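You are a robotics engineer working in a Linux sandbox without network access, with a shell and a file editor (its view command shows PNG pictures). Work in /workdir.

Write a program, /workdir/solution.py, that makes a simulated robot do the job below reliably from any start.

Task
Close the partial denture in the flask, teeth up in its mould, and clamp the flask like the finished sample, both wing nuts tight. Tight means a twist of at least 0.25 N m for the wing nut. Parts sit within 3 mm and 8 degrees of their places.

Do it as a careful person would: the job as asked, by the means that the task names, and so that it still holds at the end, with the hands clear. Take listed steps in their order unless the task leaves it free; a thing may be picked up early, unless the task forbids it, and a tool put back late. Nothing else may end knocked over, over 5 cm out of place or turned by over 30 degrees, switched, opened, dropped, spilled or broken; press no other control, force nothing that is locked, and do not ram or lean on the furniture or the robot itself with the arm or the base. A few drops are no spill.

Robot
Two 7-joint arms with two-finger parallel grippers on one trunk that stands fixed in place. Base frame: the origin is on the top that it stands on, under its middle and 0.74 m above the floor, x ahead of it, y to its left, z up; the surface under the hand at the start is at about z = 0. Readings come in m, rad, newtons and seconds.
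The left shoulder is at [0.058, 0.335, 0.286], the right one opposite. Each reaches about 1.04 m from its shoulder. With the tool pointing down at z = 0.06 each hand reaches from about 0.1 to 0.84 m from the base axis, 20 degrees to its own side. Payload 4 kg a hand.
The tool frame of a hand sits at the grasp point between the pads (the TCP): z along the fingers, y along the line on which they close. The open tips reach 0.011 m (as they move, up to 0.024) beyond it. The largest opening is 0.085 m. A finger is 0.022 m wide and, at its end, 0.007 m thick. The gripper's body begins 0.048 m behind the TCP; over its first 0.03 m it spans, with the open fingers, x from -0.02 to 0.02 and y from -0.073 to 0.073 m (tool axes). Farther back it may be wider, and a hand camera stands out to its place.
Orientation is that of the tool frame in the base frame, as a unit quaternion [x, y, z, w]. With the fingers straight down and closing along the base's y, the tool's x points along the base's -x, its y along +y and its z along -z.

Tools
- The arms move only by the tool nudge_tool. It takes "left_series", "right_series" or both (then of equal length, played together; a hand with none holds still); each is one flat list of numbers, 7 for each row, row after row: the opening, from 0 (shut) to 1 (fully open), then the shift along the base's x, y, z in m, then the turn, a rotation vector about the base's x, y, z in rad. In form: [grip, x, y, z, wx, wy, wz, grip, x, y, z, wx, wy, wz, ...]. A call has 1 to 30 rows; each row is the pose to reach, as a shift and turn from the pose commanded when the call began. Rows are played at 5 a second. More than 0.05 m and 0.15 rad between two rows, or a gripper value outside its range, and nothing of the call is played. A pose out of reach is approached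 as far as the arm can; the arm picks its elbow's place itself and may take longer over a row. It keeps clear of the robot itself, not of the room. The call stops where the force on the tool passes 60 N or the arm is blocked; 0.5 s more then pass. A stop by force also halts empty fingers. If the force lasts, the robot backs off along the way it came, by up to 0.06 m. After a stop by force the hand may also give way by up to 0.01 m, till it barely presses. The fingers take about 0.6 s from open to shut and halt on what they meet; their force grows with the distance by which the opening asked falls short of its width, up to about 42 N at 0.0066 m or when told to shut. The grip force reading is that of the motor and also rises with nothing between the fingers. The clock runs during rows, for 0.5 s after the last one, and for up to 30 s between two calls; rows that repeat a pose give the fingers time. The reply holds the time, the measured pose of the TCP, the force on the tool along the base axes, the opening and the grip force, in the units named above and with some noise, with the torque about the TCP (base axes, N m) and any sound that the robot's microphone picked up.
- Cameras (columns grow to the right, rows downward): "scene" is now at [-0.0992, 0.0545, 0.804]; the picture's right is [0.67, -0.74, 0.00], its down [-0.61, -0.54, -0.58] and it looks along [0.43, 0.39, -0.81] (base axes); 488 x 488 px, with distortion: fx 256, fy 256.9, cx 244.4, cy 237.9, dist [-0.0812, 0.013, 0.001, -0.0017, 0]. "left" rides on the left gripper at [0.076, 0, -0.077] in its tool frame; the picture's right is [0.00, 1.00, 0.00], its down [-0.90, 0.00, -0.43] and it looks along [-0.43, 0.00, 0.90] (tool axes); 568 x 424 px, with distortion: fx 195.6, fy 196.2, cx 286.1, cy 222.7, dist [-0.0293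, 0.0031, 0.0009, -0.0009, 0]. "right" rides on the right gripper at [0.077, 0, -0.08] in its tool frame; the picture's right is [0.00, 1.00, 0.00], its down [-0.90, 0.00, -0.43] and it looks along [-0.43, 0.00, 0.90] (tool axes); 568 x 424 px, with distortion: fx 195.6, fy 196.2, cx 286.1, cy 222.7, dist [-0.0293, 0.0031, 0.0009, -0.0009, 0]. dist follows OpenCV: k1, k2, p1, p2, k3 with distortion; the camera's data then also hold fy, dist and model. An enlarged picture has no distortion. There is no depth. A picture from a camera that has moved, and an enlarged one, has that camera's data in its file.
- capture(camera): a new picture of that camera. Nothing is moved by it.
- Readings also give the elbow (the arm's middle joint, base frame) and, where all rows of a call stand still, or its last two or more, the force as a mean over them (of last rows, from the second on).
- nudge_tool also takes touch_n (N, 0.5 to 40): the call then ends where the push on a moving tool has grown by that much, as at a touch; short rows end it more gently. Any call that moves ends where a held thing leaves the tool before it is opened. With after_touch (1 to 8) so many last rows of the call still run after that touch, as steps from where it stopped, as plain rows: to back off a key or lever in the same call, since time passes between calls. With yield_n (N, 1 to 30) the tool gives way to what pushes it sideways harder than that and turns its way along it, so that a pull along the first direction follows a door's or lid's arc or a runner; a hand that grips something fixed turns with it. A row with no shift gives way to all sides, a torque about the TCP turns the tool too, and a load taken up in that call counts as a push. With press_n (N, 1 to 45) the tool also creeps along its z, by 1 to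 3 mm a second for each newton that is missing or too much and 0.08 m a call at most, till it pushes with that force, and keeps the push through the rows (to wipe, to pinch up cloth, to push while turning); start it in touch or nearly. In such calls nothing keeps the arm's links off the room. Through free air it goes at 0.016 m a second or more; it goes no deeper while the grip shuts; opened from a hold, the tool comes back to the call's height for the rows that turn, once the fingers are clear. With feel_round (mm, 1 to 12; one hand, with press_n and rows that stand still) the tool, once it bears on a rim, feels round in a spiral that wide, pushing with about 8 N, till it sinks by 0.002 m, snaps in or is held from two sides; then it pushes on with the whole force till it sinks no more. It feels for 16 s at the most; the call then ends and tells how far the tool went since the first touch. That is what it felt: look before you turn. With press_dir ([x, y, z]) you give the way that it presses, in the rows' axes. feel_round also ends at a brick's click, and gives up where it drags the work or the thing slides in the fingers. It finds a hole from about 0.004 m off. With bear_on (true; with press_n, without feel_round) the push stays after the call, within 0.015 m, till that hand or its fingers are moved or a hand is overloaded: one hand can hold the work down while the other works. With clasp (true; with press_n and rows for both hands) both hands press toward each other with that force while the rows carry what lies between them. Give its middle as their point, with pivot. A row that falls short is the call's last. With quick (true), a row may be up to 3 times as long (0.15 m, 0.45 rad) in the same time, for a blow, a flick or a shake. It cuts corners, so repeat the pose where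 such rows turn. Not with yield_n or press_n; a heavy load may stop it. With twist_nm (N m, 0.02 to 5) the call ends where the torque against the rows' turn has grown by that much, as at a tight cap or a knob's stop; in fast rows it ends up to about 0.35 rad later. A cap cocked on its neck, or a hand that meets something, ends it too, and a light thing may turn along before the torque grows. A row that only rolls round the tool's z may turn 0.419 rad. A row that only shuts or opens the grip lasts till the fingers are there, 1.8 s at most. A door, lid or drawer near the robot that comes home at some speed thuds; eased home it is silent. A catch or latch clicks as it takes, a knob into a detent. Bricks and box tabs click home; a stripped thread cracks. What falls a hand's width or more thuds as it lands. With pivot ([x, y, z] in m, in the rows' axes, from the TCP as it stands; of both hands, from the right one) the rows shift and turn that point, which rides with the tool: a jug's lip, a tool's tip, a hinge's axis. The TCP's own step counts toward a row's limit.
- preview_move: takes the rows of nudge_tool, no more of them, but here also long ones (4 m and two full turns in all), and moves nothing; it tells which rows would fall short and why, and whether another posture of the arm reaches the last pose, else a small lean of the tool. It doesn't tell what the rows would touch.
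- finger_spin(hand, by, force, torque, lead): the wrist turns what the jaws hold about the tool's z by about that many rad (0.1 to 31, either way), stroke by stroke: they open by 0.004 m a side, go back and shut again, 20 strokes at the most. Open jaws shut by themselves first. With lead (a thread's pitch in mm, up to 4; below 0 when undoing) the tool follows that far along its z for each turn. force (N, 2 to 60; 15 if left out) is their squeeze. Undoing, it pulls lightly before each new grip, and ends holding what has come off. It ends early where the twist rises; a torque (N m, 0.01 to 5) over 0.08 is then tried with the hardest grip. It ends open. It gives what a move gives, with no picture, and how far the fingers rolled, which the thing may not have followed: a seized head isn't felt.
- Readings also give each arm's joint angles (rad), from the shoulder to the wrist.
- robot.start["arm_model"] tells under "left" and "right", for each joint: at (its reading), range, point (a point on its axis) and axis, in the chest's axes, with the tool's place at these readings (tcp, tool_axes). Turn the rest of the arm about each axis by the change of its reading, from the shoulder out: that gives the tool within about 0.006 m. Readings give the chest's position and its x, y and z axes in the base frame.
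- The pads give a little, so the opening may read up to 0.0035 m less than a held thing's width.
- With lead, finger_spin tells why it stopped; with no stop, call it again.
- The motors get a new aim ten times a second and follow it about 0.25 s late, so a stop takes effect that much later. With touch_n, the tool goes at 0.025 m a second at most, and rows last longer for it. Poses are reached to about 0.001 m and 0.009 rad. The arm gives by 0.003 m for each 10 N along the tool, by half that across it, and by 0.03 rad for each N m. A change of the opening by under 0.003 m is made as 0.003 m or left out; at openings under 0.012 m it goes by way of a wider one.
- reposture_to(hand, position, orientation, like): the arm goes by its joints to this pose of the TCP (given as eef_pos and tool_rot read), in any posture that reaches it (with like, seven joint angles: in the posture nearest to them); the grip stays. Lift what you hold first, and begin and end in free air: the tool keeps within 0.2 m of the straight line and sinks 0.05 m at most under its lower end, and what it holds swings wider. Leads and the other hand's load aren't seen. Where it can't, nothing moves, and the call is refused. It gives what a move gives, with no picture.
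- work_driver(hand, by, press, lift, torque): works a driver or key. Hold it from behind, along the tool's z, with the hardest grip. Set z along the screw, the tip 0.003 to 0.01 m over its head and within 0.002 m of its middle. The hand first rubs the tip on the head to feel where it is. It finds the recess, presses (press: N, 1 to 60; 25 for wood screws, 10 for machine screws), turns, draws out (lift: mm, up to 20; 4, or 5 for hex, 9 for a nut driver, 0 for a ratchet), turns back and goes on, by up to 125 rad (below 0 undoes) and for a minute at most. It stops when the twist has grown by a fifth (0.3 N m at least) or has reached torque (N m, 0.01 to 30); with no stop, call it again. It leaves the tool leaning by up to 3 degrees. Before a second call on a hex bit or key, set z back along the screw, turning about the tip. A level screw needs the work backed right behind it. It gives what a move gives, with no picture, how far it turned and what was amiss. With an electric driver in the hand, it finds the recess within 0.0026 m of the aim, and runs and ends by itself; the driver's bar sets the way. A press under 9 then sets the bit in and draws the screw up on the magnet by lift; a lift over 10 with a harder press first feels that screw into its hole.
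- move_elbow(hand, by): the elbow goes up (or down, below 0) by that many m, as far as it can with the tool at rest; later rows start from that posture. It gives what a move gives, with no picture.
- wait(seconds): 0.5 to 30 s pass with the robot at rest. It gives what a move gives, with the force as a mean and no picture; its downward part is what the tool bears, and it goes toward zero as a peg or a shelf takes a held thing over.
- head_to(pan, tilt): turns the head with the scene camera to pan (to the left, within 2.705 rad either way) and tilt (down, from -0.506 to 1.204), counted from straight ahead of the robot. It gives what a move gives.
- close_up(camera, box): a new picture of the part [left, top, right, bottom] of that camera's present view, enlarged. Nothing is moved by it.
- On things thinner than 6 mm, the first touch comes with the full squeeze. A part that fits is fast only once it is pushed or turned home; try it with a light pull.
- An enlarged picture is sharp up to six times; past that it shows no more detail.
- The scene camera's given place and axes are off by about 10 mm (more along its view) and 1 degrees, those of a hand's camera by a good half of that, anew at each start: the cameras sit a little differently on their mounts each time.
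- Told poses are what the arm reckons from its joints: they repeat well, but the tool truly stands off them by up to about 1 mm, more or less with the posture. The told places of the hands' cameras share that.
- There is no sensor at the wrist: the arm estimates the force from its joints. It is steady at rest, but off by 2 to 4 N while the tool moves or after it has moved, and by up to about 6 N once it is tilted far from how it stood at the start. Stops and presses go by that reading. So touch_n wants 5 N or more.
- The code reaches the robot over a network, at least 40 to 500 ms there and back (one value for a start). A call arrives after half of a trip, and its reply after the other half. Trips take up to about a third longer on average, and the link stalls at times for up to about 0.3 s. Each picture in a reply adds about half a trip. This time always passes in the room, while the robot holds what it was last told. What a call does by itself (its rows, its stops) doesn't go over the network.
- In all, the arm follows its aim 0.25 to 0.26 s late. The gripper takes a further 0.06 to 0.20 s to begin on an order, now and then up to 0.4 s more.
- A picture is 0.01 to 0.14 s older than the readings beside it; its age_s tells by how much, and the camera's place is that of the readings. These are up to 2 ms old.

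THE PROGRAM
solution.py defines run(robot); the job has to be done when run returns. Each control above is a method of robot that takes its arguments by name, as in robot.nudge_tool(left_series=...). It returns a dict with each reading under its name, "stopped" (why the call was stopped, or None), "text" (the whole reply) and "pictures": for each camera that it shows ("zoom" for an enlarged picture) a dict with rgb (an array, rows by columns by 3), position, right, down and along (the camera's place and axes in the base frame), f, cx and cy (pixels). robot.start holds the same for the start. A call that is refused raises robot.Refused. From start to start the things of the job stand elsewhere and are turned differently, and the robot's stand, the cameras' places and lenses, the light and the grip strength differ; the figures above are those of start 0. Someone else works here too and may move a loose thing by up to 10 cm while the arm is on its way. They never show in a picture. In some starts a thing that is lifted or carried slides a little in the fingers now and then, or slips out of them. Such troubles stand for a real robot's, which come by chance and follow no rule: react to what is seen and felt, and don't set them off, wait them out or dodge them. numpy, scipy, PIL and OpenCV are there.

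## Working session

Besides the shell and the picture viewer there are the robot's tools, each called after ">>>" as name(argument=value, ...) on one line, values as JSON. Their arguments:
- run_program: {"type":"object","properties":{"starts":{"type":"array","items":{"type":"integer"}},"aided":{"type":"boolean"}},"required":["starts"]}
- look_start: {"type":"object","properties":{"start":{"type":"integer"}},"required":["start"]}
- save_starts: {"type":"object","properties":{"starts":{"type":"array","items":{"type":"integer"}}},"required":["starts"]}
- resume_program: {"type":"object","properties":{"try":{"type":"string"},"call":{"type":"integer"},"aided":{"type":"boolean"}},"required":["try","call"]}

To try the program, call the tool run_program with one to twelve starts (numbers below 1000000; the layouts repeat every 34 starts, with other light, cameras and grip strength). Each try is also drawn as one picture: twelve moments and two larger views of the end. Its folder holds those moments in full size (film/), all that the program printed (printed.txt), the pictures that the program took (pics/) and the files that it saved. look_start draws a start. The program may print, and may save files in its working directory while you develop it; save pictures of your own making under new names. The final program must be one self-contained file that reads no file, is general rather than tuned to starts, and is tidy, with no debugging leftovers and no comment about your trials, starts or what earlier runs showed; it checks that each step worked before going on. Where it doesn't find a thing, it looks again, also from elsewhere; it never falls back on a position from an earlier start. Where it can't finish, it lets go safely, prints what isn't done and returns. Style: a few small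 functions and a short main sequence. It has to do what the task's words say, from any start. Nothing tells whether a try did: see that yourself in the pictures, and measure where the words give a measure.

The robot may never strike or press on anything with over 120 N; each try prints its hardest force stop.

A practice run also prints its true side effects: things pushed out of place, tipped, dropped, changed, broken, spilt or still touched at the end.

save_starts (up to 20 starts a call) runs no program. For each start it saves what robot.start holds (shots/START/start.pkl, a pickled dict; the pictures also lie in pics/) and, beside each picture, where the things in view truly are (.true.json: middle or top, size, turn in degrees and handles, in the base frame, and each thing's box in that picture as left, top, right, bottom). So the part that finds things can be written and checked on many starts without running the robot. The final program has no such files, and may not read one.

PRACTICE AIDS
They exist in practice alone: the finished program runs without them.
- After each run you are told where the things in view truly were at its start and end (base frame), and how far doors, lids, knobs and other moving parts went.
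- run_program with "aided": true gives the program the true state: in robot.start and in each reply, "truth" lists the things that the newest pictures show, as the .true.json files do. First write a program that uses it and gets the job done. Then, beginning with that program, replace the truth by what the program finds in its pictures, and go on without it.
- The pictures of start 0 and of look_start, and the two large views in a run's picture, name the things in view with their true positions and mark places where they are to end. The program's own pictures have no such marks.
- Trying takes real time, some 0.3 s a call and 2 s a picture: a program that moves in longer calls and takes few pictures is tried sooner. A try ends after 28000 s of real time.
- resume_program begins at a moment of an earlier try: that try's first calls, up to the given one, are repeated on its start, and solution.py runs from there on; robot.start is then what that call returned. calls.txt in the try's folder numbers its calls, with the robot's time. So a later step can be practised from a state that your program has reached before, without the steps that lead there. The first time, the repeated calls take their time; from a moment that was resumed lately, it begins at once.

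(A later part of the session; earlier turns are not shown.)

```bash
cd /workdir && wc -l src/*.py && cat src/a_geometry.py src/b_vision.py
```

```text
  252 src/a_geometry.py
  184 src/b_vision.py
  191 src/c_arm.py
  376 src/d_scene.py
  330 src/e_plan.py
  433 src/f_job.py
 1766 total
"""Closes the partial denture in its flask and clamps the flask with the bar and both wing nuts.

The parts are found with the hand cameras by fitting their known shapes to the edges in the
pictures. Poses are 4 x 4 matrices in the base frame; lengths are in m, shapes are drawn in mm.
"""
from contextlib import suppress
from dataclasses import dataclass, field
from functools import cache, lru_cache
from itertools import islice, product

import cv2
import numpy as np
from numpy.linalg import inv, norm
from scipy.ndimage import binary_fill_holes, maximum_filter1d
from scipy.spatial.transform import Rotation as Rot


class Trouble(Exception):
    """A step did not work out; it may be tried again."""


class Blocked(Trouble):
    """A hand has met something."""


# ---------------------------------------------------------------- poses

def frame(place=(0, 0, 0), turn=(0, 0, 0)):
    pose = np.eye(4)
    pose[:3, 3], pose[:3, :3] = place, Rot.from_rotvec(turn).as_matrix()
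    return pose


def flat(x, y, yaw, z=0.0):
    return frame((x, y, z), (0, 0, yaw))


def down(place, yaw, lean=0.0):
    """The tool pointing down; a positive lean turns it about its closing line, camera uppermost."""
    return frame(place, (0, 0, yaw)) @ frame(turn=(0, np.pi + lean, 0))


def shifted(pose, step):
    return frame(step) @ pose


def raised(pose, height):
    return shifted(pose, (0, 0, height))


def apply(pose, points):
    return np.asarray(points) @ pose[:3, :3].T + pose[:3, 3]


def change(a, b):
    """The shift and the rotation vector, in base axes, that take pose a to pose b."""
    return np.r_[b[:3, 3] - a[:3, 3], Rot.from_matrix(b[:3, :3] @ a[:3, :3].T).as_rotvec()]


def changed(pose, by):
    return frame(pose[:3, 3] + by[:3], by[3:]) @ frame(-pose[:3, 3]) @ pose


def heading(pose):
    return np.arctan2(-pose[0, 1], pose[1, 1])


def leaning(tool):
    return np.arctan2(tool[2, 0], -tool[2, 2])


def levelled(pose, height=0.0):
    return flat(*pose[:2, 3], heading(pose), height)


def upright(pose):
    return pose[2, 2] > 0.8


def stands(pose):
    return pose[2, 2] > 0.9995 and pose[2, 3] < 0.003


def wrap(angle):
    return (angle + np.pi) % (2 * np.pi) - np.pi


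def unit(v):
    return v / np.maximum(norm(v, axis=-1, keepdims=True), 1e-12)


HALF_TURN = flat(0, 0, np.pi)


# ---------------------------------------------------------------- shapes

def rounded(corners, radius, steps=3):
    corners, t = np.array(corners, float), np.linspace(0, 1, steps + 1)[:, None]
    return np.vstack([b + radius * ((1 - t) ** 2 * unit(a - b) + t ** 2 * unit(c - b))
                      for a, b, c in zip(np.roll(corners, 1, 0), corners, np.roll(corners, -1, 0))])


def oblong(a, b, radius, narrow=None, steps=3):
    narrow = narrow or b
    return rounded([(a, -b), (a, b), (-a, narrow), (-a, -narrow)], radius, steps)


def circle(radius, x=0.0):
    t = np.arange(20) * np.pi / 10
    return np.c_[x + radius * np.cos(t), radius * np.sin(t)]


def loft(*levels, foot=False, top=False):
    """The faces that join outlines, each given with its height."""
    rings = [np.c_[outline, np.full(len(outline), z)] for outline, z in levels]
    walls = [np.array([a[i - 1], a[i], b[i], b[i - 1]])
             for a, b in zip(rings, rings[1:]) for i in range(len(a))]
    return walls + [rings[0][::-1]] * foot + [rings[-1]] * top


def lathe(x, *profile, top=False):
    return loft(*[(circle(radius, x), z) for radius, z in profile], top=top)


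def triangles(faces):
    return np.array([(f[0], f[i], f[i + 1]) for f in faces for i in range(1, len(f) - 1)]) / 1000


class Shape:
    """A mesh, with points along its edges and the normals of the two faces that meet there."""

    def __init__(self, faces, spacing):
        edges, rows = {}, []
        for face in faces:
            ahead = np.roll(face, -1, 0)
            normal = unit(np.cross(face, ahead).sum(0))
            for a, b in zip(face, ahead):
                edges.setdefault(frozenset((tuple(a.round(4)), tuple(b.round(4)))), [a, b]).append(normal)
        for a, b, *normals in edges.values():
            count = max(1, round(norm(b - a) / spacing))
            sharp = len(normals) == 1 or normals[0] @ normals[-1] < 0.8
            rows += [np.r_[(a + (b - a) * (i + 0.5) / count) / 1000, unit(b - a), normals[0], normals[-1], sharp]
                     for i in range(count)]
        self.points, self.tangents, self.left, self.right, sharp = np.hsplit(np.array(rows), [3, 6, 9, 12])
        self.sharp, self.triangles = sharp[:, 0] > 0, triangles(faces)


def flask_wall(low, high):
    outer, inset = oblong(39, 28, 14), oblong(38, 27, 13.4)
    return (inset, low), (outer, low + 1), (outer, high - 1), (inset, high)


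def clamp_faces():
    faces = loft((oblong(74, 40, 8.2), 0.3), (oblong(74, 40, 8.2), 11.7), top=True)
    faces += loft((oblong(44, 33, 2), 12), (oblong(44, 33, 2), 15.7), (oblong(41.7, 30.7, 0.3), 16),
                  (oblong(40, 29, 0.3), 14.6), (oblong(40, 29, 0.3), 12))
    for x in (-58, 58):
        faces += lathe(x, (3.6, 12), (3.6, 65)) + lathe(x, (4, 65), (4, 92.6), (3, 93.6), top=True)
    return faces


def mould_faces(*surround):
    hollow = oblong(18.6, 8.35, 2.5, 5.25)
    return loft(*surround, (oblong(19.4, 9.15, 3, 6.05), 22), (hollow, 20.9), (hollow, 17.8), top=True)


def lower_faces():
    faces = loft(*flask_wall(0, 22), (oblong(26, 21, 7), 22), foot=True) + mould_faces((oblong(25.99, 21, 7), 22))
    for x in (-32.5, 32.5):
        faces += lathe(x, (2.45, 22), (2.45, 30.6), (1.25, 32), top=True)
    return faces


def denture_faces():
    gum = oblong(18.05, 7.65, 2.65, 4.65)
    faces = loft((gum, 0.3), (gum, 6), (oblong(16.8, 6.4, 2.15, 3.4), 7.2), foot=True, top=True)
    for x, a, b in ((-14, 3.3, 3.95), (-7, 3.3, 3.95), (1.8, 5.25, 4.9), (12.2, 5.25, 4.9)):
        tooth = oblong(a, b, 0.95 * min(a, b), steps=4)
        faces += loft(*[(k * tooth + (x, 0), z) for k, z in
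                        ((0.94, 7.2), (1, 9.8), (0.97, 12.2), (0.84, 14.1), (0.6, 14.9), (0.2, 15.1))], top=True)
    return faces


def ring_faces():
    window, mouth = oblong(26, 21, 7), oblong(26.8, 21.8, 7.5)
    faces = loft((mouth, 0), *flask_wall(0, 24), (mouth, 24), (window, 23.2), (window, 0.8), (mouth, 0))
    return faces + [f for x in (-32.5, 32.5) for f in lathe(x, (3.8, 24), (2.7, 22.9))]


def lid_faces():
    plug = oblong(25, 20, 7)
    return loft((plug, 0), (plug, 6), foot=True) + loft(*flask_wall(6, 15), foot=True, top=True)


def bar_faces():
    faces = loft((oblong(71, 11, 6.4), 0.3), (oblong(71, 11, 6.4), 9.8), foot=True, top=True)
    return faces + [f for x in (-58, 58) for f in lathe(x, (5.1, 10), (4.4, 9.3))]


def nut_faces():
    faces = lathe(0, (7.9, 0), (8.5, 0.6), (8.5, 11.4), (7.9, 12), (5.2, 12), (4.3, 11.1), (4.3, 0.9), (5.2, 0), (7.9, 0))
    rim = np.array([(8.3, 1.8), (15, 5), (20, 15), (18, 21), (12, 20), (7.6, 12)])
    side = np.array([(8.3, 2.7), (14.4, 5.6), (19.1, 15), (17.4, 20.1), (12.5, 19.3), (8.3, 11.6)])
    wing = loft((side, -1.7), (rim, -0.9), (rim, 0.9), (side, 1.7), foot=True, top=True)
    return faces + [f[:, [0, 2, 1]] * (s, -s, 1) for s in (1, -1) for f in wing]


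def stack_faces(count):
    """The clamp with so many parts in their places."""
    layers = [(clamp_faces, 0, 0), (lower_faces, 0, 12), (denture_faces, 0, 30), (ring_faces, 0, 34),
              (lid_faces, 0, 52), (bar_faces, 0, 67), (nut_faces, -58, 77), (nut_faces, 58, 77)]
    return [face + (x, 0, z) for faces, x, z in layers[:count + 1] if faces is not denture_faces for face in faces()]


def fingertip(width):
    """How far the fingertips reach beyond the TCP at this opening."""
    return np.sqrt(0.0575 ** 2 - (width / 2 - 0.0055) ** 2) - 0.033


def finger_triangles(width):
    """Both fingers, a little enlarged, in the tool frame."""
    y, z = 500 * width, 1000 * fingertip(width)
    sections = ((20, 0, 36, z - 70), (20, 0, 24, z - 42), (12, -0.5, 16, z - 36), (12, -0.5, 8.5, z + 1))
    finger = loft(*[(np.array([(a, y + b), (a, y + c), (-a, y + c), (-a, y + b)]), h) for a, b, c, h in sections],
                  foot=True, top=True)
    return triangles(finger + [f * (-1, -1, 1) for f in finger])


def pad_edges(width):
    """Points and tangents, in the tool frame, of the edges of both finger pads that the camera sees."""
    lines = [((10.9, y, -4.9), (10.9, y, -37.5)) for y in (0.05, 1.55, 6.65)]
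    lines += [((10.9, y, -37.5), (-10.9, y, -37.5)) for y in (0, 1.5)]
    lines += [((-10.9, 0.05, -4.9), (-10.9, 0.05, -37.5)), ((6, 0.07, 0), (-6, 0.07, 0)),
              ((10.23, 0.07, -2.45), (10.23, 6.7, -2.45))]
    a, b = np.array(lines).transpose(1, 0, 2) / 1000
    points = (a + np.linspace(0.08, 0.92, 14)[:, None, None] * (b - a)).reshape(-1, 3)
    points, tangents = points + (0, width / 2, fingertip(width)), np.tile(unit(b - a), (14, 1))
    return np.vstack([points, points * (1, -1, 1)]), np.vstack([tangents, tangents * (1, -1, 1)])


@cache
def hand_points(width):
    """Points on the fingers, the gripper's body, what is mounted on it and the wrist, in the tool frame."""
    y, tip = 500 * width, 1000 * fingertip(width)
    finger = [(x, y + out, tip - back) for x, back in ((-6, 0), (6, 0), *product((-11, 11), (5, 15, 25, 35))) for out in (0, 8)]
    links = [(x, k * (y + out), tip - back) for x in (-20, -10, 0, 10, 20) for out, back in ((24, 42), (31, 58), (31, 78))
             for k in (np.linspace(0, 1, 8) if back > 50 else (0.6, 0.8, 1))]
    body = [(*p, -back) for back in range(85, 360, 15) for p in circle(38 if back < 170 else 48)]
    camera = [(*(p + (81, 0)), -88 + 30 * np.sin(up)) for up in np.linspace(-1.4, 1.4, 9) for p in circle(30 * np.cos(up))]
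    boxes = [*product((-32, -43, -55), (5, 16), range(-122, -76, 15)), *product((50, 63, 77), range(0, 50, 12), (-128, -158))]
    side = np.array(finger + links + boxes)
    return np.vstack([side, side * (1, -1, 1), body, camera]) / 1000


# ---------------------------------------------------------------- fitting shapes to pictures

class View:
    """An enlarged picture of a hand camera, with the pose and the opening of its hand."""

    def __init__(self, arm, picture):
        self.arm, self.tool, self.width = arm, arm.pose, arm.width
        self.f, self.centre = picture["f"], np.array([picture["cx"], picture["cy"]])
        axes = Rot.from_matrix(np.c_[picture["right"], picture["down"], picture["along"]])
        self.mount = inv(self.tool) @ frame(picture["position"], axes.as_rotvec())
        self.rgb, self.size = picture["rgb"], np.array(picture["rgb"].shape[1::-1])

    @property
    @lru_cache(maxsize=6)
    def image(self):
        return cv2.GaussianBlur(self.rgb.astype(np.float32), (0, 0), 0.8)

    @property
    def camera(self):
        return self.tool @ changed(self.mount, self.arm.mount_error)

    def pixels(self, points):
        seen = apply(inv(self.camera), points)
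        return self.centre + self.f * seen[..., :2] / np.maximum(seen[..., 2:], 1e-3)

    def shows(self, pixels, border=0):
        return ((pixels >= border) & (pixels <= self.size - 1 - border)).all(-1)

    def fingers(self):
        return apply(self.tool, finger_triangles(self.width))


def sample(image, pixels):
    return cv2.remap(image, pixels.astype(np.float32), None, cv2.INTER_LINEAR, borderMode=cv2.BORDER_REPLICATE)


def hidden(eye, points, mesh):
    """Which of the points the triangles hide from the eye."""
    a, b, c = (mesh - eye).transpose(1, 0, 2)
    normal = np.cross(b - a, c - a)
    offset = (normal * a).sum(1)
    a, b, c, normal, offset = (v[offset < 0] for v in (a, b, c, normal, offset))
    rays = unit(points - eye)
    i, j = np.nonzero((rays @ np.cross(a, b).T <= 0) & (rays @ np.cross(b, c).T <= 0) & (rays @ np.cross(c, a).T <= 0))
    result = np.zeros(len(points), bool)
    result[i[offset[j] / (rays[i] * normal[j]).sum(1) < norm(points[i] - eye, axis=1) - 0.0012]] = True
    return result


def facing_edges(view, shape, pose):
    """Indices of the shape's edge points that show as edges in the view unless something hides them."""
    sight = unit(apply(inv(pose), view.camera[:3, 3]) - shape.points)
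    left, right, along = (np.einsum("ij,ij->i", sight, v) for v in (shape.left, shape.right, shape.tangents))
    return np.nonzero((((left > 0) != (right > 0)) | (shape.sharp & (left > 0))) & (np.abs(along) < 0.95))[0]


def visible_edges(view, shape, pose, cover=(), most=1200):
    index = facing_edges(view, shape, pose)
    index = index[view.shows(view.pixels(apply(pose, shape.points[index])), 4)]
    index = index[::len(index) // most + 1]
    mesh = np.concatenate([apply(pose, shape.triangles), view.fingers(), *cover])
    return index[~hidden(view.camera[:3, 3], apply(pose, shape.points[index]), mesh)]


def edge_normals(view, points, tangents):
    pixels = view.pixels(points)
    return pixels, unit(view.pixels(points + 1e-4 * tangents) - pixels)[:, ::-1] * (1, -1)


def match_edges(view, points, tangents, reach):
    """Looks across each edge point for an edge in the picture: its normal, pixel and weight."""
    pixels, normals = edge_normals(view, points, tangents)
    spread = max(0.9, reach * view.f / np.median(norm(points - view.camera[:3, 3], axis=1)))
    step = max(0.5, spread / 8)
    offsets = np.arange(-int(2.5 * spread / step) - 2, int(2.5 * spread / step) + 3) * step
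    lines = pixels[:, None] + normals[:, None] * offsets[:, None]
    profile = sum(sample(view.image, lines + k * normals[:, None, ::-1] * (1, -1)) for k in (-1.5, 0, 1.5)) / 3
    slope = norm(profile[:, 2:] - profile[:, :-2], axis=2) / (2 * step * np.sqrt(profile[:, 1:-1].mean(2) / 100 + 0.2))
    a, b, c = slope[:, :-2], slope[:, 1:-1], slope[:, 2:]
    at = offsets[2:-2] + step * np.clip(0.5 * (a - c) / np.minimum(a - 2 * b + c, -1e-6), -0.5, 0.5)
    weight = ((b >= a) & (b > c)) * b ** 2 / (b ** 2 + 36) * np.exp(-0.5 * (at / spread) ** 2)
    best = np.arange(len(points)), weight.argmax(1)
    return normals, pixels + normals * at[best][:, None], weight[best]


def misfit(view, points, normals, targets):
    """How far the points lie off their matched edges (m), and the direction in which that grows."""
    camera = view.camera
    rays = np.c_[(targets - view.centre) / view.f, np.ones(len(targets))]
    across = unit(np.c_[normals, -(normals * rays[:, :2]).sum(1)]) @ camera[:3, :3].T
    return ((points - camera[:3, 3]) * across).sum(1), across


@dataclass
class Fit:
    pose: np.ndarray
    score: float


def fit(view, shape, start, leeway, cover=(), pivot=None):
    """Refines a pose; leeway is how far it may be off in shift and turn, as seen from the pivot's frame."""
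    pivot = frame(start[:3, 3]) if pivot is None else pivot
    prior = np.kron(np.eye(2), pivot[:3, :3].T) / np.array(leeway)[:, None]
    prior[:3, 3:] = prior[:3, :3] @ np.cross(pivot[:3, 3] - start[:3, 3], np.eye(3))
    pose = start
    for turn, reach in enumerate((1.5, 1, 0.7, 0.5, 0.35, 0.25, 0.2)):
        if turn % 3 == 0:
            index = visible_edges(view, shape, pose, cover)
        if len(index) < 25:
            return Fit(start, 0.0)
        points = apply(pose, shape.points[index])
        normals, targets, weights = match_edges(view, points, shape.tangents[index] @ pose[:3, :3].T, reach / 1000)
        off, across = misfit(view, points, normals, targets)
        trust = np.sqrt(weights * 100 / len(index)) / max(0.0002, reach / 2000)
        rows = np.vstack([np.c_[across, np.cross(points - pose[:3, 3], across)] * trust[:, None], prior])
        pose = changed(pose, np.linalg.lstsq(rows, np.r_[-off * trust, prior @ change(pose, start)], rcond=None)[0])
    return Fit(pose, weights.mean())


def slopes(image):
    """Each pixel's edge as a vector of twice its angle, and its squared strength against the brightness."""
    gx, gy = (cv2.Sobel(image, cv2.CV_32F, *order) / 8 for order in ((1, 0), (0, 1)))
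    xx, yy, xy = (gx * gx).sum(2), (gy * gy).sum(2), (gx * gy).sum(2)
    return np.dstack([xx - yy, 2 * xy]) / (xx + yy + 1e-6)[..., None], (xx + yy) / (image.mean(2) / 100 + 0.2)


def edge_field(view, blur):
    """The picture's edges as vectors of twice their angle, smoothed over so many pixels."""
    doubled, strength = slopes(cv2.GaussianBlur(view.image, (0, 0), max(0.3, blur / 2)))
    weight = strength / (strength + 30 / (1 + blur / 2) ** 2)
    return cv2.GaussianBlur(doubled * weight[..., None], (0, 0), max(0.5, blur / 2))


def agreement(view, edges, points, tangents, shifts):
    """For each shift of the edge points, how well they agree with the picture's edge field."""
    _, n = edge_normals(view, points, tangents)
    doubled = np.c_[n[:, 0] ** 2 - n[:, 1] ** 2, 2 * n[:, 0] * n[:, 1]]
    return (sample(edges, view.pixels(points + shifts[:, None])) * doubled).sum(2).mean(1)


def level_shifts(span, step):
    line = np.arange(-round(span / step), round(span / step) + 1) * step
    return np.array([(x, y, 0) for x in line for y in line])


def search(view, shape, starts, span, leeway, cover=(), pivot=None, keep=3):
    """The best fit near any of the starts, each of which may be off by span on the level."""
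    step = max(0.0008, span / 9)
    edges = edge_field(view, step * view.f / norm(starts[0][:3, 3] - view.camera[:3, 3]))
    shifts, found = level_shifts(span, step), []
    for start in starts:
        index = visible_edges(view, shape, start, cover, most=260)
        if len(index) >= 15:
            scores = agreement(view, edges, apply(start, shape.points[index]),
                               shape.tangents[index] @ start[:3, :3].T, shifts)
            found.append(Fit(shifted(start, shifts[scores.argmax()]), scores.max()))
    found.sort(key=lambda f: -f.score)
    fits = [fit(view, shape, f.pose, leeway, cover, pivot) for f in found[:keep]]
    return max(fits, key=lambda f: f.score, default=Fit(starts[0], 0.0))


def find_mount(arm, views):
    """Works out how the camera truly sits on the hand, from pictures of the finger pads."""
    pads = [(view, apply(view.tool, points), tangents @ view.tool[:3, :3].T)
            for view in views for points, tangents in [pad_edges(view.width)]]
    view, points, tangents = pads[0]
    arm.mount_error, edges = np.zeros(6), edge_field(view, 5)
    shifts = np.array([level_shifts(0.021, 0.001) + (0, 0, z) for z in np.arange(-9, 10) * 0.003])
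    scores = [agreement(view, edges, points, tangents, -layer @ view.tool[:3, :3].T) for layer in shifts]
    arm.mount_error[:3] = shifts.reshape(-1, 3)[np.argmax(scores)]
    for reach in (1, 1, 0.7, 0.5, 0.4, 0.3, 0.2, 0.2, 0.15, 0.15):
        rows, gaps, found = [25 * np.eye(6)[3:]], [-25 * arm.mount_error[3:]], []
        for view, points, tangents in pads:
            normals, targets, weights = match_edges(view, points, tangents, reach / 1000)
            off, across = misfit(view, points, normals, targets)
            trust = 1000 * np.sqrt(weights / np.hypot(1, off / 0.0001))
            axes, lever = view.tool[:3, :3], points - view.camera[:3, 3]
            rows.append(trust[:, None] * np.c_[across @ axes, np.cross(lever, across) @ axes])
            gaps.append(off * trust)
            found.append(weights.mean())
        arm.mount_error += np.linalg.lstsq(np.vstack(rows), np.concatenate(gaps), rcond=None)[0]
    return np.mean(found)
```

```bash
cd /workdir && cat src/c_arm.py
```

```text
# ---------------------------------------------------------------- the arms

UPPER_ARM, FOREARM, HAND = 0.421, 0.314, 0.309      # the hand reaches from the wrist's centre to the TCP
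WIDEST = 0.085


def between(a, b, step, swing):
    """Poses on the straight way from a to b, b included."""
    by = change(a, b)
    count = int(max(norm(by[:3]) / step, norm(by[3:]) / swing)) + 1
    return [changed(a, by * i / count) for i in range(1, count + 1)]


class Arm:
    def __init__(self, robot, name):
        self.robot, self.name, self.readings = robot, name, robot.start
        self.model = {key: np.array(value) for key, value in robot.start["arm_model"][name].items()}
        self.chest = frame(robot.start["chest position"])
        self.column = self.model["point"][0, :2]
        self.side = np.sign(self.column[1])
        self.opening, self.mount_error, self.calibrated = WIDEST, np.zeros(6), False
        self.load = self.grip = self.first_grip = None

    def call(self, control, **arguments):
        try:
            reply = getattr(self.robot, control)(**arguments)
        except self.robot.Refused as refusal:
            raise Trouble(f"{control} was refused ({refusal})") from refusal
        if f"{self.name}_width" in reply:
            self.readings = reply
        return reply

    def read(self, what):
        return self.readings[f"{self.name}_{what}"]

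    @property
    def pose(self):
        return frame(self.read("eef_pos"), Rot.from_quat(self.read("tool_rot")).as_rotvec())

    @property
    def width(self):
        return self.read("width")

    @property
    def joints(self):
        return np.array(self.read("joint angles"))

    @property
    def twist(self):
        return self.wound(self.pose, self.joints)

    def wound(self, pose, joints):
        """The tool's twist, not wrapped but counted as the last joint counts."""
        near = -self.side * joints[6]
        return near + wrap(self.polar(pose)[3] - near)

    def series(self, steps):
        return {f"{self.name}_series": [float(v) for step in steps for v in (self.opening / WIDEST, *step)]}

    def nudge(self, steps, **options):
        """Plays one call's rows and tells whether it was stopped; raises Trouble if the load is lost."""
        stopped = self.call("nudge_tool", **self.series(steps), **options)["stopped"]
        if self.load and self.width < self.grip.width - 0.005:
            part, self.load = self.load, None
            part.pose, part.seen = self.pose @ inv(self.grip.pose), False
            raise Trouble(f"the {part.kind.name} slipped out of the fingers")
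        return stopped

    def play(self, poses, **options):
        start = self.pose
        for i in range(0, len(poses), 20):
            if self.nudge([change(start, pose) for pose in poses[i:i + 20]], **options):
                return True
            start = poses[i:i + 20][-1]
        return False

    def follow(self, poses, **options):
        """Goes through the poses, and raises Trouble unless it arrives."""
        stopped = self.play(poses + poses[-1:], **options)
        gap = change(self.pose, poses[-1])
        if stopped or norm(gap[:3]) > 0.005 or norm(gap[3:]) > 0.04:
            raise (Blocked if stopped else Trouble)(f"the {self.name} hand was held up on its way")

    def move(self, goal, step=0.03, **options):
        self.follow(between(self.pose, goal, step, 0.12), **options)

    def settle(self, goal):
        for _ in range(2):
            gap = change(self.pose, goal)
            if norm(gap[:3]) > 0.0004 or norm(gap[3:]) > 0.008:
                self.move(goal)

    def sink(self, depth, touch=6, step=0.003):
        """Goes straight down, until it touches something at the latest."""
        return self.play(between(self.pose, raised(self.pose, -depth), step, 1), touch_n=touch)

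    def roll(self, angle, rise=0.0, rest=0, **options):
        """Turns the tool, which points down, about its own axis."""
        count = int(abs(angle) / 0.41) + 1
        shares = np.minimum(np.arange(1, count + rest + 1) / count, 1)
        return self.nudge(shares[:, None] * (0, 0, rise, 0, 0, angle), **options)

    def jaws(self, opening):
        self.opening = min(opening, WIDEST)
        self.nudge(np.zeros((2, 6)))

    def picture(self, box):
        return View(self, self.call("close_up", camera=self.name, box=[float(v) for v in box])["pictures"]["zoom"])

    def look(self, points, margin=12):
        """An enlarged picture of the place where these points are."""
        whole = self.robot.start["pictures"][self.name]
        axes = np.array([whole["right"], whole["down"], whole["along"]])
        then = frame(self.robot.start[f"{self.name}_eef_pos"],
                     Rot.from_quat(self.robot.start[f"{self.name}_tool_rot"]).as_rotvec())
        seen = (apply(then, apply(inv(self.pose), points) - self.mount_error[:3]) - whole["position"]) @ axes.T
        size = np.array(whole["rgb"].shape[1::-1])
        pixels = np.clip((whole["cx"], whole["cy"]) + whole["f"] * seen[:, :2] / np.maximum(seen[:, 2:], 0.01), 0, size)
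        half = size * min(0.5, max(1 / 12, *((np.ptp(pixels, axis=0) / 2 + margin) / size)))
        middle = np.clip((pixels.min(0) + pixels.max(0)) / 2, half, size - half)
        return self.picture(np.r_[middle - half, middle + half])

    def calibrate(self):
        views = []
        for opening in (0.05, 0.02):
            self.jaws(opening)
            views.append(self.look(apply(self.pose, pad_edges(opening)[0]), margin=30))
        self.jaws(WIDEST)
        self.calibrated = find_mount(self, views) > 0.5

    def polar(self, pose):
        """The wrist's radius and bearing about the column, the TCP's height, the tool's twist and lean."""
        x, y = apply(pose, (0, 0, -HAND))[:2] - self.column
        bearing = np.arctan2(y, x)
        return np.array([np.hypot(x, y), bearing, pose[2, 3], wrap(heading(pose) - bearing - np.pi), leaning(pose)])

    def pose_at(self, radius, bearing, height, twist, lean):
        turn = down((0, 0, 0), bearing + np.pi + twist, lean)
        x, y = self.column + radius * np.array([np.cos(bearing), np.sin(bearing)]) + HAND * turn[:2, 2]
        return shifted(turn, (x, y, height))

    def station(self, degrees, radius=0.35, twist=90):
        """A pose high over the table, for looking round or for waiting."""
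        return self.pose_at(radius, self.side * np.radians(degrees), 0.33, self.side * np.radians(twist), 0)

    def posture(self, pose):
        """The joint angles for this pose with the elbow at its highest."""
        x, y, z = apply(inv(self.chest) @ pose, (0, 0, -HAND)) - (*self.column, 0)
        reach, bearing = norm((x, y, z)), np.arctan2(y, x)
        upper, fore = (np.arccos(z / reach) + sign * np.arccos(min(1, (reach ** 2 + a ** 2 - b ** 2) / (2 * reach * a)))
                       for sign, a, b in ((-1, UPPER_ARM, FOREARM), (1, FOREARM, UPPER_ARM)))
        m = frame(turn=(0, -fore, 0)) @ flat(0, 0, -bearing) @ pose @ HALF_TURN
        return np.array([-self.side * bearing, upper, 0, fore - upper, self.side * np.arctan2(m[1, 2], m[0, 2]),
                         np.arccos(np.clip(m[2, 2], -1, 1)), self.side * np.arctan2(m[2, 1], -m[2, 0])])

    def foresee(self, joints, path):
        """Joint angles and elbow heights along a path, for the least motion of the joints."""
        model, result = self.model, []
        tool = frame(model["tcp"], Rot.from_matrix(model["tool_axes"].T).as_rotvec())
        for pose in path:
            for _ in range(2):
                turns = Rot.from_rotvec(model["axis"] * (joints - model["at"])[:, None]).as_matrix()
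                link, points, axes = self.chest.copy(), np.zeros((7, 3)), np.zeros((7, 3))
                for i, (turn, point) in enumerate(zip(turns, model["point"])):
                    points[i], axes[i] = apply(link, point), link[:3, :3] @ model["axis"][i]
                    link[:3] = np.c_[link[:3, :3] @ turn, apply(link, point - turn @ point)]
                jacobian = np.c_[np.cross(axes, (link @ tool)[:3, 3] - points), axes]
                joints = joints + jacobian @ np.linalg.solve(jacobian.T @ jacobian + 1e-4 * np.eye(6), change(link @ tool, pose))
            result.append(np.r_[joints, points[3, 2]])
        return np.array(result)

    def raise_elbow(self):
        """Brings the elbow back up if it has swung out to a side."""
        _, bearing, _, _, lean = self.polar(self.pose)
        if abs(lean) < 0.15 and abs((self.read("elbow")[:2] - self.column) @ (-np.sin(bearing), np.cos(bearing))) > 0.14:
            self.call("move_elbow", hand=self.name, by=0.3)

    def reaches(self, *paths):
        """Whether the arm can follow these paths one after the other."""
        steps = [np.zeros(6)]
        for pose in (path[i] for path in paths for i in np.unique(np.linspace(0, len(path) - 1, 15).astype(int))):
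            step = change(self.pose, pose)
            axis = unit(step[3:])
            step[3:] += 2 * np.pi * axis * round((steps[-1][3:] - step[3:]) @ axis / (2 * np.pi))
            steps.append(step)
        try:
            return "every row is in reach" in self.robot.preview_move(**self.series(steps[1:]))["text"]
        except self.robot.Refused:
            return False
```

```bash
cd /workdir && cat src/d_scene.py
```

```text
# ---------------------------------------------------------------- the parts

@dataclass(eq=False)
class Rest:
    """A way in which a part usually lies on the table."""
    warmth: float = None        # log of red over blue about its middle, less that of the table
    pose: np.ndarray = field(default_factory=frame)


@dataclass(eq=False)
class Kind:
    """Each hold is the axis along which the fingers close, the point between their pads and the width there (mm).

    The first hold is the one with which the part is put in its place.
    """
    name: str
    shape: Shape
    holds: list
    rests: list
    seat: float = 0.0           # the height of its foot over that of the part that it goes onto
    hover: float = 0.0          # how high over its seat it is lined up
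    telltale: Shape = None      # the edges that tell one end from the other


@cache
def stack(count):
    by_stud = [(X, (x, 0, 63), 8) for x in (-58, 58)]
    return Kind("clamp", Shape(stack_faces(count), 1.3), by_stud, [Rest(None if count else 0.1)])


def by_walls(z):
    return [(Y, (0, 0, z), 56), (X, (0, 0, z), 78), *[(Y, (x, 0, z + 4), 56) for x in (-21, 21)],
            *[(X, (0, y, z + 4), 78) for y in (-11, 11)]]


X, Y, Z = range(3)
STUDS = (-0.058, 0.058)
TIGHT = 0.5     # N m; twice what is asked, as the readings are noisy
DENTURE_SHAPE = Shape(denture_faces(), 0.5)
SAMPLE = Kind("finished sample", Shape(stack_faces(7), 1.3), [], [Rest(0.66)])
LOWER = Kind("lower flask half", Shape(lower_faces(), 0.9), by_walls(12), [Rest(0.58)], 0.012, 0.008,
             Shape(mould_faces(), 0.5))
DENTURE = Kind("denture", DENTURE_SHAPE, [(Y, (6, 0, 13), 10), (X, (0, 0, 8), 36), (Z, (4, 0, 7.5), 15)], [Rest(0.48)],
               0.0183, 0.009, DENTURE_SHAPE)
RING = Kind("flask ring", Shape(ring_faces(), 0.9), by_walls(11), [Rest(0.15)], 0.022, 0.014)
LID = Kind("flask lid", Shape(lid_faces(), 0.7), by_walls(12), [Rest(1.28)], 0.018, 0.01)
BAR = Kind("pressure bar", Shape(bar_faces(), 0.8), [(Y, (x, 0, 7), 22) for x in (0, -40, 40)], [Rest(0.33)], 0.067, 0.034)
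NUT = Kind("wing nut", Shape(nut_faces(), 0.5),
           [(Y, (0, 0, 10), 17), (X, (0, 0, 16.5), 40), (Z, (0, 0, 9), 18)],
           [Rest(0.25), Rest(0.17, frame((0, 0.0105, 0.0085), (np.pi / 2, 0, 0)))], 0.0175, 0.015)
ON_TABLE = (0.01, 0.01, 0.0002, 0.002, 0.002, 0.2)      # leeways for a fit
AS_TAKEN = (0.003, 0.0005, 0.00002, 0.005, 0.005, 0.02)


def resting(shape, turn):
    """The pose of a shape that is so turned and touches the table."""
    pose = frame(turn=turn)
    return raised(pose, max(0, -apply(pose, shape.points)[:, 2].min()))


def attitude(shape, pose):
    """The shape laid squarely on the table, with the same side up as it has at this pose."""
    axis = np.abs(pose[2, :3]).argmax()
    up = np.eye(3)[axis] * np.sign(pose[2, axis])
    return resting(shape, np.cross(up, (0, 0, np.pi / 2)) + (np.pi * (up[2] < 0), 0, 0))


@dataclass(eq=False)
class Part:
    kind: Kind
    base: "Part" = None         # the part that it goes onto
    offset: float = 0.0         # where along that part
    pose: np.ndarray = None
    seen: bool = False          # whether it is believed to be at that pose
    lead: float = 0.0           # how much better that pose has fitted than the one half a turn round
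    former: list = field(default_factory=list)      # poses from which it had to be moved to another spot
    failed: list = field(default_factory=list)      # poses of the tool at which it could not be taken
    seated: bool = False
    slack: float = 12 * np.pi   # of a nut on its stud: the angle still to turn until it meets the bar
    twists: list = field(default_factory=list)      # felt while it was tightened

    @property
    def points(self):
        return apply(self.pose, self.kind.shape.points)

    @property
    def mesh(self):
        return apply(self.pose, self.kind.shape.triangles)

    @property
    def seat(self):
        return self.base.pose @ frame((self.offset, 0, self.kind.seat))

    @property
    def near_seat(self):
        return bool(self.base) and upright(self.pose) and norm(change(self.seat, self.pose)[:2]) < 0.007

    @property
    def tight(self):
        return sum(self.twists[-2:]) > 2 * TIGHT or sum(self.twists[-5:]) > 5 * 0.75 * TIGHT

    @property
    def seats(self):
        turns = {NUT: (np.pi / 2, -np.pi / 2), DENTURE: (0,)}.get(self.kind, (0, np.pi))
        return [self.seat @ flat(0, 0, turn) for turn in turns]


# ---------------------------------------------------------------- the map of the table

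CELL, CORNER, CELLS = 0.003, np.array([-0.6, -1.2]), (540, 800)
LEVELS = (0.005, 0.012, 0.02, 0.03, 0.045, 0.06, 0.08, 0.1, 0.12, 0.15, 0.17)
UNSEEN = 0.18       # the height taken for what no view looks past
TALL = 0.3          # and for whatever may stand beyond the table
POSTS = (((0, 0), 1.0), ((0.06, 0.33), 0.35), ((0.06, -0.33), 0.35))


def cells(points):
    index = np.clip(np.round((points[..., :2] - CORNER) / CELL).astype(int), 0, np.array(CELLS) - 1)
    return index[..., 0], index[..., 1]


def grown(grid, by):
    size = 2 * round(by / CELL) + 1
    return cv2.dilate(grid, cv2.getStructuringElement(cv2.MORPH_ELLIPSE, (size, size)))


def painted(mesh, grid=None, corner=CORNER):
    """A grid that holds the height of these triangles over each cell."""
    grid = np.zeros(CELLS, np.float32) if grid is None else grid
    for triangle in mesh[np.argsort(mesh[:, :, 2].max(1))]:
        corners = np.round((triangle[:, 1::-1] - corner[::-1]) / CELL * 16).astype(np.int32)
        cv2.fillConvexPoly(grid, corners, float(triangle[:, 2].max()), shift=4)
    return grid


def tints(view):
    """Each pixel's blue over red, its green over both and its brightness, as logs; and whether it is smooth there."""
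    red, green, blue = np.log(view.image + 4).transpose(2, 0, 1)
    return (np.dstack([blue - red, green - (red + blue) / 2, blue]),
            cv2.morphologyEx(blue, cv2.MORPH_GRADIENT, np.ones((3, 3))) < 0.1)


def table_blue(views):
    """The table is the bluest of the large plain things: how blue it is in one camera's views."""
    plain = [tint[smooth & (np.abs(tint[..., 1]) < 0.1) & (tint[..., 2] > 4), 0][::20] for tint, smooth in map(tints, views)]
    return np.percentile(np.concatenate(plain), 80)


def bare_table(view, blue):
    """Which pixels show the bare table, and how warm its colour is."""
    tint, smooth = tints(view)
    bluish = (np.abs(tint[..., 0] - blue) < 0.18) & (np.abs(tint[..., 1]) < 0.1) & (tint[..., 2] > 4)
    if bluish.mean() < 0.02:
        return np.zeros(smooth.shape, np.uint8), -blue
    usual = np.median(tint[bluish], axis=0)
    off = cv2.GaussianBlur(tint, (0, 0), 1) - usual
    bare = smooth & (np.abs(off[..., 0]) < 0.14) & (np.abs(off[..., 1]) < 0.04) & (off[..., 2] > -0.6)
    _, patches = cv2.connectedComponents(cv2.morphologyEx(bare.astype(np.uint8), cv2.MORPH_OPEN, np.ones((7, 7))))
    bright = np.bincount(patches.ravel(), off[..., 2].ravel() + 0.3) > 0
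    return (bright[patches] & (patches > 0)).astype(np.uint8), -usual[0]


def carve(views):
    """For each cell, the lowest height through which some view shows the bare table."""
    heights = np.full(CELLS, UNSEEN, np.float32)
    i, j = np.ogrid[:CELLS[0], :CELLS[1]]
    blues = {arm: table_blue([view for view in views if view.arm is arm]) for arm in {view.arm for view in views}}
    for view in views:
        view.bare, view.warmth = bare_table(view, blues[view.arm])
        lens = np.array([[view.f, 0, view.centre[0]], [0, view.f, view.centre[1]], [0, 0, 1]]) @ inv(view.camera)[:3]
        for z in LEVELS:
            m = lens @ np.array([[0, CELL, CORNER[0]], [CELL, 0, CORNER[1]], [0, 0, z], [0, 0, 1]])
            free = cv2.warpPerspective(view.bare, m, CELLS[::-1], flags=cv2.INTER_NEAREST | cv2.WARP_INVERSE_MAP)
            heights[(free > 0) & (m[2, 0] * j + m[2, 1] * i + m[2, 2] > 0) & (heights > z)] = z
    return np.where(heights > LEVELS[0], heights, 0)


def post_gap(points):
    """How near these points come to the robot's mast and to the columns of its arms."""
    return min(np.where(points[..., 2] < top, norm(points[..., :2] - place, axis=-1), 1).min() for place, top in POSTS) - 0.046


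def obstacles(heights, parts):
    """From the carved map: the table's top, and safe heights for all that is on it except these parts."""
    table = np.zeros(CELLS, np.uint8)
    cv2.fillConvexPoly(table, cv2.convexHull(cv2.findNonZero((heights == 0).astype(np.uint8))), 1)
    known = grown((painted(np.concatenate([part.mesh for part in parts])) > 0).astype(np.uint8), 0.015) > 0
    posts = np.zeros(CELLS, np.uint8)
    posts[cells(np.array([place for place, _ in POSTS]))] = 1
    posts = grown(posts, 0.06) > 0
    result = np.minimum(0.7 * (CELL * cv2.distanceTransform(1 - table, cv2.DIST_L2, 5) - 0.05), UNSEEN).clip(0)
    count, labels = cv2.connectedComponents(((heights > 0) & (grown(1 - table, 0.021) == 0)).astype(np.uint8))
    for blob in (labels == label for label in range(1, count)):
        if blob.sum() > 12 and known[blob].mean() < 0.6:
            unknown = heights * (blob & ~known & ~posts)
            if not posts[blob].any():   # it may be wider at the top than at the foot
                unknown = grown((unknown > 0) * unknown.max(), 0.15 * unknown.max())
            result = np.maximum(result, unknown)
    return grown(1 - table, 0.03) == 0, result


# ---------------------------------------------------------------- finding the parts

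@cache
def stencils(kind, rest):
    """For each heading, a filter that answers to the part's outline with bare table round it."""
    result = []
    for yaw in np.radians(np.arange(0, 180 if upright(rest.pose) else 360, 10)):
        mesh = apply(flat(0, 0, yaw) @ rest.pose, kind.shape.triangles)
        half = round(np.abs(mesh[..., :2]).max() / CELL) + 6
        height = painted(mesh, np.zeros((2 * half + 1,) * 2, np.float32), np.full(2, -half * CELL))
        core, whole = height > 0.15 * height.max(), binary_fill_holes(height).astype(np.uint8)
        rim = grown(whole, 0.012) - grown(whole, 0.006)
        result.append((yaw, (core / core.sum() - rim / rim.sum()).astype(np.float32)))
    return result


def likely_places(occupied, wanted, kind, rest):
    """Where the map shows something with the outline of such a part, and how clearly."""
    yaws, filters = zip(*stencils(kind, rest))
    answers = np.array([cv2.filter2D(occupied, -1, f) for f in filters])
    best = answers.max(0) * wanted
    for _ in range(8):
        i, j = np.unravel_index(best.argmax(), CELLS)
        if best[i, j] > 0.4:
            yield flat(*(CORNER + CELL * np.array([i, j])), yaws[answers[:, i, j].argmax()]), best[i, j]
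        cv2.circle(best, (int(j), int(i)), 8, 0, -1)


def clearness(view, place, radius):
    """How good a view is of this place: near, steep, and with bare table to be seen round it."""
    if not view.shows(view.pixels(place), 15):
        return 0
    pixels = view.pixels(np.c_[circle(radius) + place[:2], np.zeros(20)])
    bare = view.bare[tuple(pixels[view.shows(pixels)].round().astype(int).T[::-1])].sum() / 20
    return bare ** 2 * view.camera[2, 3] / norm(view.camera[:3, 3] - place) ** 2


def warmth(view, kind, pose):
    a, b = 0.55 * kind.shape.points.max(0)[:2]
    height = 0.012 if kind.name == "clamp" else 0.7 * kind.shape.points[:, 2].max()
    middle = np.array([(x * a, y * b, height) for x, y in product(np.linspace(-1, 1, 7), repeat=2)])
    red, _, blue = np.log(sample(view.image, view.pixels(apply(pose, middle))[None])[0] + 4).T
    return np.mean(red - blue) - view.warmth


def examine(views, kind, rest, place):
    """Fits a part to the clearest views of a place; the score is for its edges and its colour."""
    radius = norm(kind.shape.points[:, :2], axis=1).max()
    clear = np.array([clearness(view, place[:3, 3], radius + 0.008) for view in views])
    views = [views[i] for i in np.argsort(-clear)[:2] if clear[i] >= 0.3 * clear.max()]
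    flips = (0, np.pi) if kind.telltale or not upright(rest.pose) else (0,)
    starts = [place @ flat(0, 0, step * 0.0035 / radius + flip) @ rest.pose for step in range(-4, 5) for flip in flips]
    fits = [search(view, kind.shape, starts, 0.007, (0.01, 0.01, 0.0001, 0.0005, 0.0005, 0.2), keep=2) for view in views]
    off = 0 if rest.warmth is None else min(abs(warmth(v, kind, f.pose) - rest.warmth) for v, f in zip(views, fits))
    return Fit(max(fits, key=lambda f: f.score).pose, np.mean([f.score for f in fits]) - 0.6 * max(0, off - 0.15))


def area(kind, pose):
    """The cells on and closely round a part."""
    grid = np.zeros(CELLS, np.uint8)
    i, j = cells(apply(pose, kind.shape.points))
    cv2.fillConvexPoly(grid, cv2.convexHull(np.c_[j, i].astype(np.int32)), 1)
    return grown(grid, 0.003) > 0


def identify(views, heights, missing, known):
    """Gives each missing part the place that fits it best among those that no other part has."""
    occupied, free = (heights > 0).astype(np.float32), np.ones(CELLS, bool)
    for part in known:
        free &= ~area(part.kind, part.pose)
    found = [(outline + f.score, kind, rest, f.pose)
             for kind in {part.kind for part in missing} for rest in kind.rests
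             for place, outline in likely_places(occupied, free, kind, rest)
             for f in [examine(views, kind, rest, place)] if f.score > 0.4 and outline + f.score > 1.27]
    for _, kind, rest, pose in sorted(found, key=lambda entry: -entry[0]):
        part = next((part for part in missing if part.kind is kind and not part.seen), None)
        if part and free[area(kind, pose)].mean() > 0.7:
            part.pose, part.seen, part.lead = levelled(pose @ inv(rest.pose)) @ rest.pose, True, 0.0
            free &= ~area(kind, pose)


# ---------------------------------------------------------------- finding a part that may lie anyhow

WAYS = 12       # the directions of edges that are told apart


def new_edges(view, known):
    """For each direction, how far (m) each pixel is from an edge that the known things do not explain."""
    doubled, strength = slopes(view.image)
    angle = np.arctan2(doubled[..., 1], doubled[..., 0]) / 2
    edges = cv2.Canny(*[(10 * np.sqrt(strength) * f(angle)).astype(np.int16) for f in (np.cos, np.sin)], 30, 55, L2gradient=True)
    meshes = [thing.mesh for thing in known]
    for i, thing in enumerate(known):
        shape, cover = thing.kind.shape, meshes[:i] + meshes[i + 1:]
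        pose = fit(view, shape, thing.pose, (0.001, 0.001, 0.0002, 0.002, 0.002, 0.02), cover).pose
        for pixel in view.pixels(apply(pose, shape.points[visible_edges(view, shape, pose, cover, 5000)])):
            cv2.circle(edges, pixel.round().astype(int).tolist(), 2, 0, -1)
    return np.array([cv2.distanceTransform(((edges == 0) | (np.cos(2 * (angle - way)) < 0.85)).astype(np.uint8), cv2.DIST_L2, 3)
                     for way in np.arange(WAYS) * np.pi / WAYS]) * view.camera[2, 3] / view.f


def nearness(view, shape, index, poses, reach):
    """For each of some poses that are much alike, how near the given edge points come to new edges."""
    points, pose = shape.points[index], poses[len(poses) // 2]
    _, normals = edge_normals(view, apply(pose, points), shape.tangents[index] @ pose[:3, :3].T)
    ways = np.round(np.arctan2(normals[:, 1], normals[:, 0]) * WAYS / np.pi).astype(int) % WAYS
    pixels = np.clip(view.pixels(points @ poses[:, :3, :3].transpose(0, 2, 1) + poses[:, None, :3, 3]) + 0.5, 0, view.size - 1)
    return 1 / (1 + (view.gaps[ways, pixels[..., 1].astype(int), pixels[..., 0].astype(int)] / reach) ** 2)


def best_pose(views, shape, poses, reach, indices):
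    scores = np.hstack([nearness(view, shape, index, poses, reach) for view, index in zip(views, indices)]).mean(1)
    return Fit(poses[scores.argmax()], scores.max())


def some_edges(views, shape, pose, most):
    return [index[::len(index) // most + 1] for index in (facing_edges(view, shape, pose) for view in views)]


def landings(views, shape, places, support, dice):
    """For many attitudes, most of them near to square, the best place at which to lie on what is there."""
    middle, points = shape.points.mean(0), shape.points[::len(shape.points) // 150]
    sides = np.array([(0, 0, 0), (2, 0, 0), (1, 0, 0), (-1, 0, 0), (0, 1, 0), (0, -1, 0)]) * np.pi / 2
    for side in dice.choice(sides, 1500, p=(0.3, 0.2, 0.17, 0.17, 0.08, 0.08)):
        tilt = dice.normal(size=3) * dice.choice((0, 0.12, 0.4), 3) * (1, 1, 0)
        turn = flat(0, 0, dice.uniform(0, 2 * np.pi)) @ frame(turn=tilt) @ frame(turn=side) @ frame(-middle)
        poses, body = np.tile(turn, (len(places), 1, 1)), apply(turn, points)
        poses[:, :3, 3] += np.c_[places, (support[cells(places[:, None] + body[:, :2])] - body[:, 2]).max(1)]
        yield best_pose(views, shape, poses, 0.003, some_edges(views, shape, poses[len(poses) // 2], 40))


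def climb(views, shape, pose, reach, indices, dice):
    """The best of many poses near this one."""
    middle = shape.points.mean(0)
    radius = norm(shape.points - middle, axis=1).mean()
    for spread in reach * np.array([1.5, 1, 0.6, 0.4]):
        steps, noise = np.tile(np.eye(4), (120, 1, 1)), dice.normal(size=(119, 6)) * (dice.random((119, 6)) < 0.6) * spread
        steps[1:, :3, 3], steps[1:, :3, :3] = noise[:, :3], Rot.from_rotvec(noise[:, 3:] / radius).as_matrix()
        found = best_pose(views, shape, pose @ frame(middle) @ steps @ frame(-middle), reach, indices)
        pose = found.pose
    return found


def distinct(shape, fits, count):
    """The best fits, no two of them alike."""
    kept, corners = [], shape.points[::len(shape.points) // 8]
    for found in sorted(fits, key=lambda f: -f.score):
        if len(kept) < count and all(np.abs(apply(found.pose, corners) - apply(f.pose, corners)).max() > 0.004 for f in kept):
            kept.append(found)
    return kept


def find_anyhow(views, shape, places, known):
    """The pose, at one of the places and on top of the known things, that explains most of the new edges."""
    dice, cover, middle = np.random.default_rng(0), [thing.mesh for thing in known], shape.points.mean(0)
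    for view in views:
        view.gaps = new_edges(view, known)

    def settle(pose):
        for reach in (0.002, 0.0012, 0.0007):
            pose = climb(views, shape, pose, reach, [visible_edges(view, shape, pose, cover, 200) for view in views], dice).pose
        near = np.hstack([nearness(view, shape, visible_edges(view, shape, pose, cover, 5000), pose[None], 0.0007)[0]
                          for view in views])
        new = (near - 0.25).sum() / sum(len(facing_edges(view, shape, frame(pose[:3, 3]))) for view in views)
        return Fit(pose, new + np.mean([fit(view, shape, pose, np.repeat((0.002, 0.03), 3), cover).score for view in views]))

    support = cv2.erode(painted(np.concatenate(cover)), np.ones((3, 3))) if cover else np.zeros(CELLS)
    fits = list(landings(views, shape, places, support, dice))
    for count, reach in ((200, 0.003), (60, 0.002)):
        fits = [climb(views, shape, f.pose, reach, some_edges(views, shape, f.pose, 80), dice) for f in distinct(shape, fits, count)]
    best = max((settle(f.pose) for f in distinct(shape, fits, 12)), key=lambda f: f.score)
    twins = [best.pose @ frame(middle, np.pi * axis) @ frame(-middle) for axis in np.eye(3)]
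    return max([best, *map(settle, twins)], key=lambda f: f.score)
```

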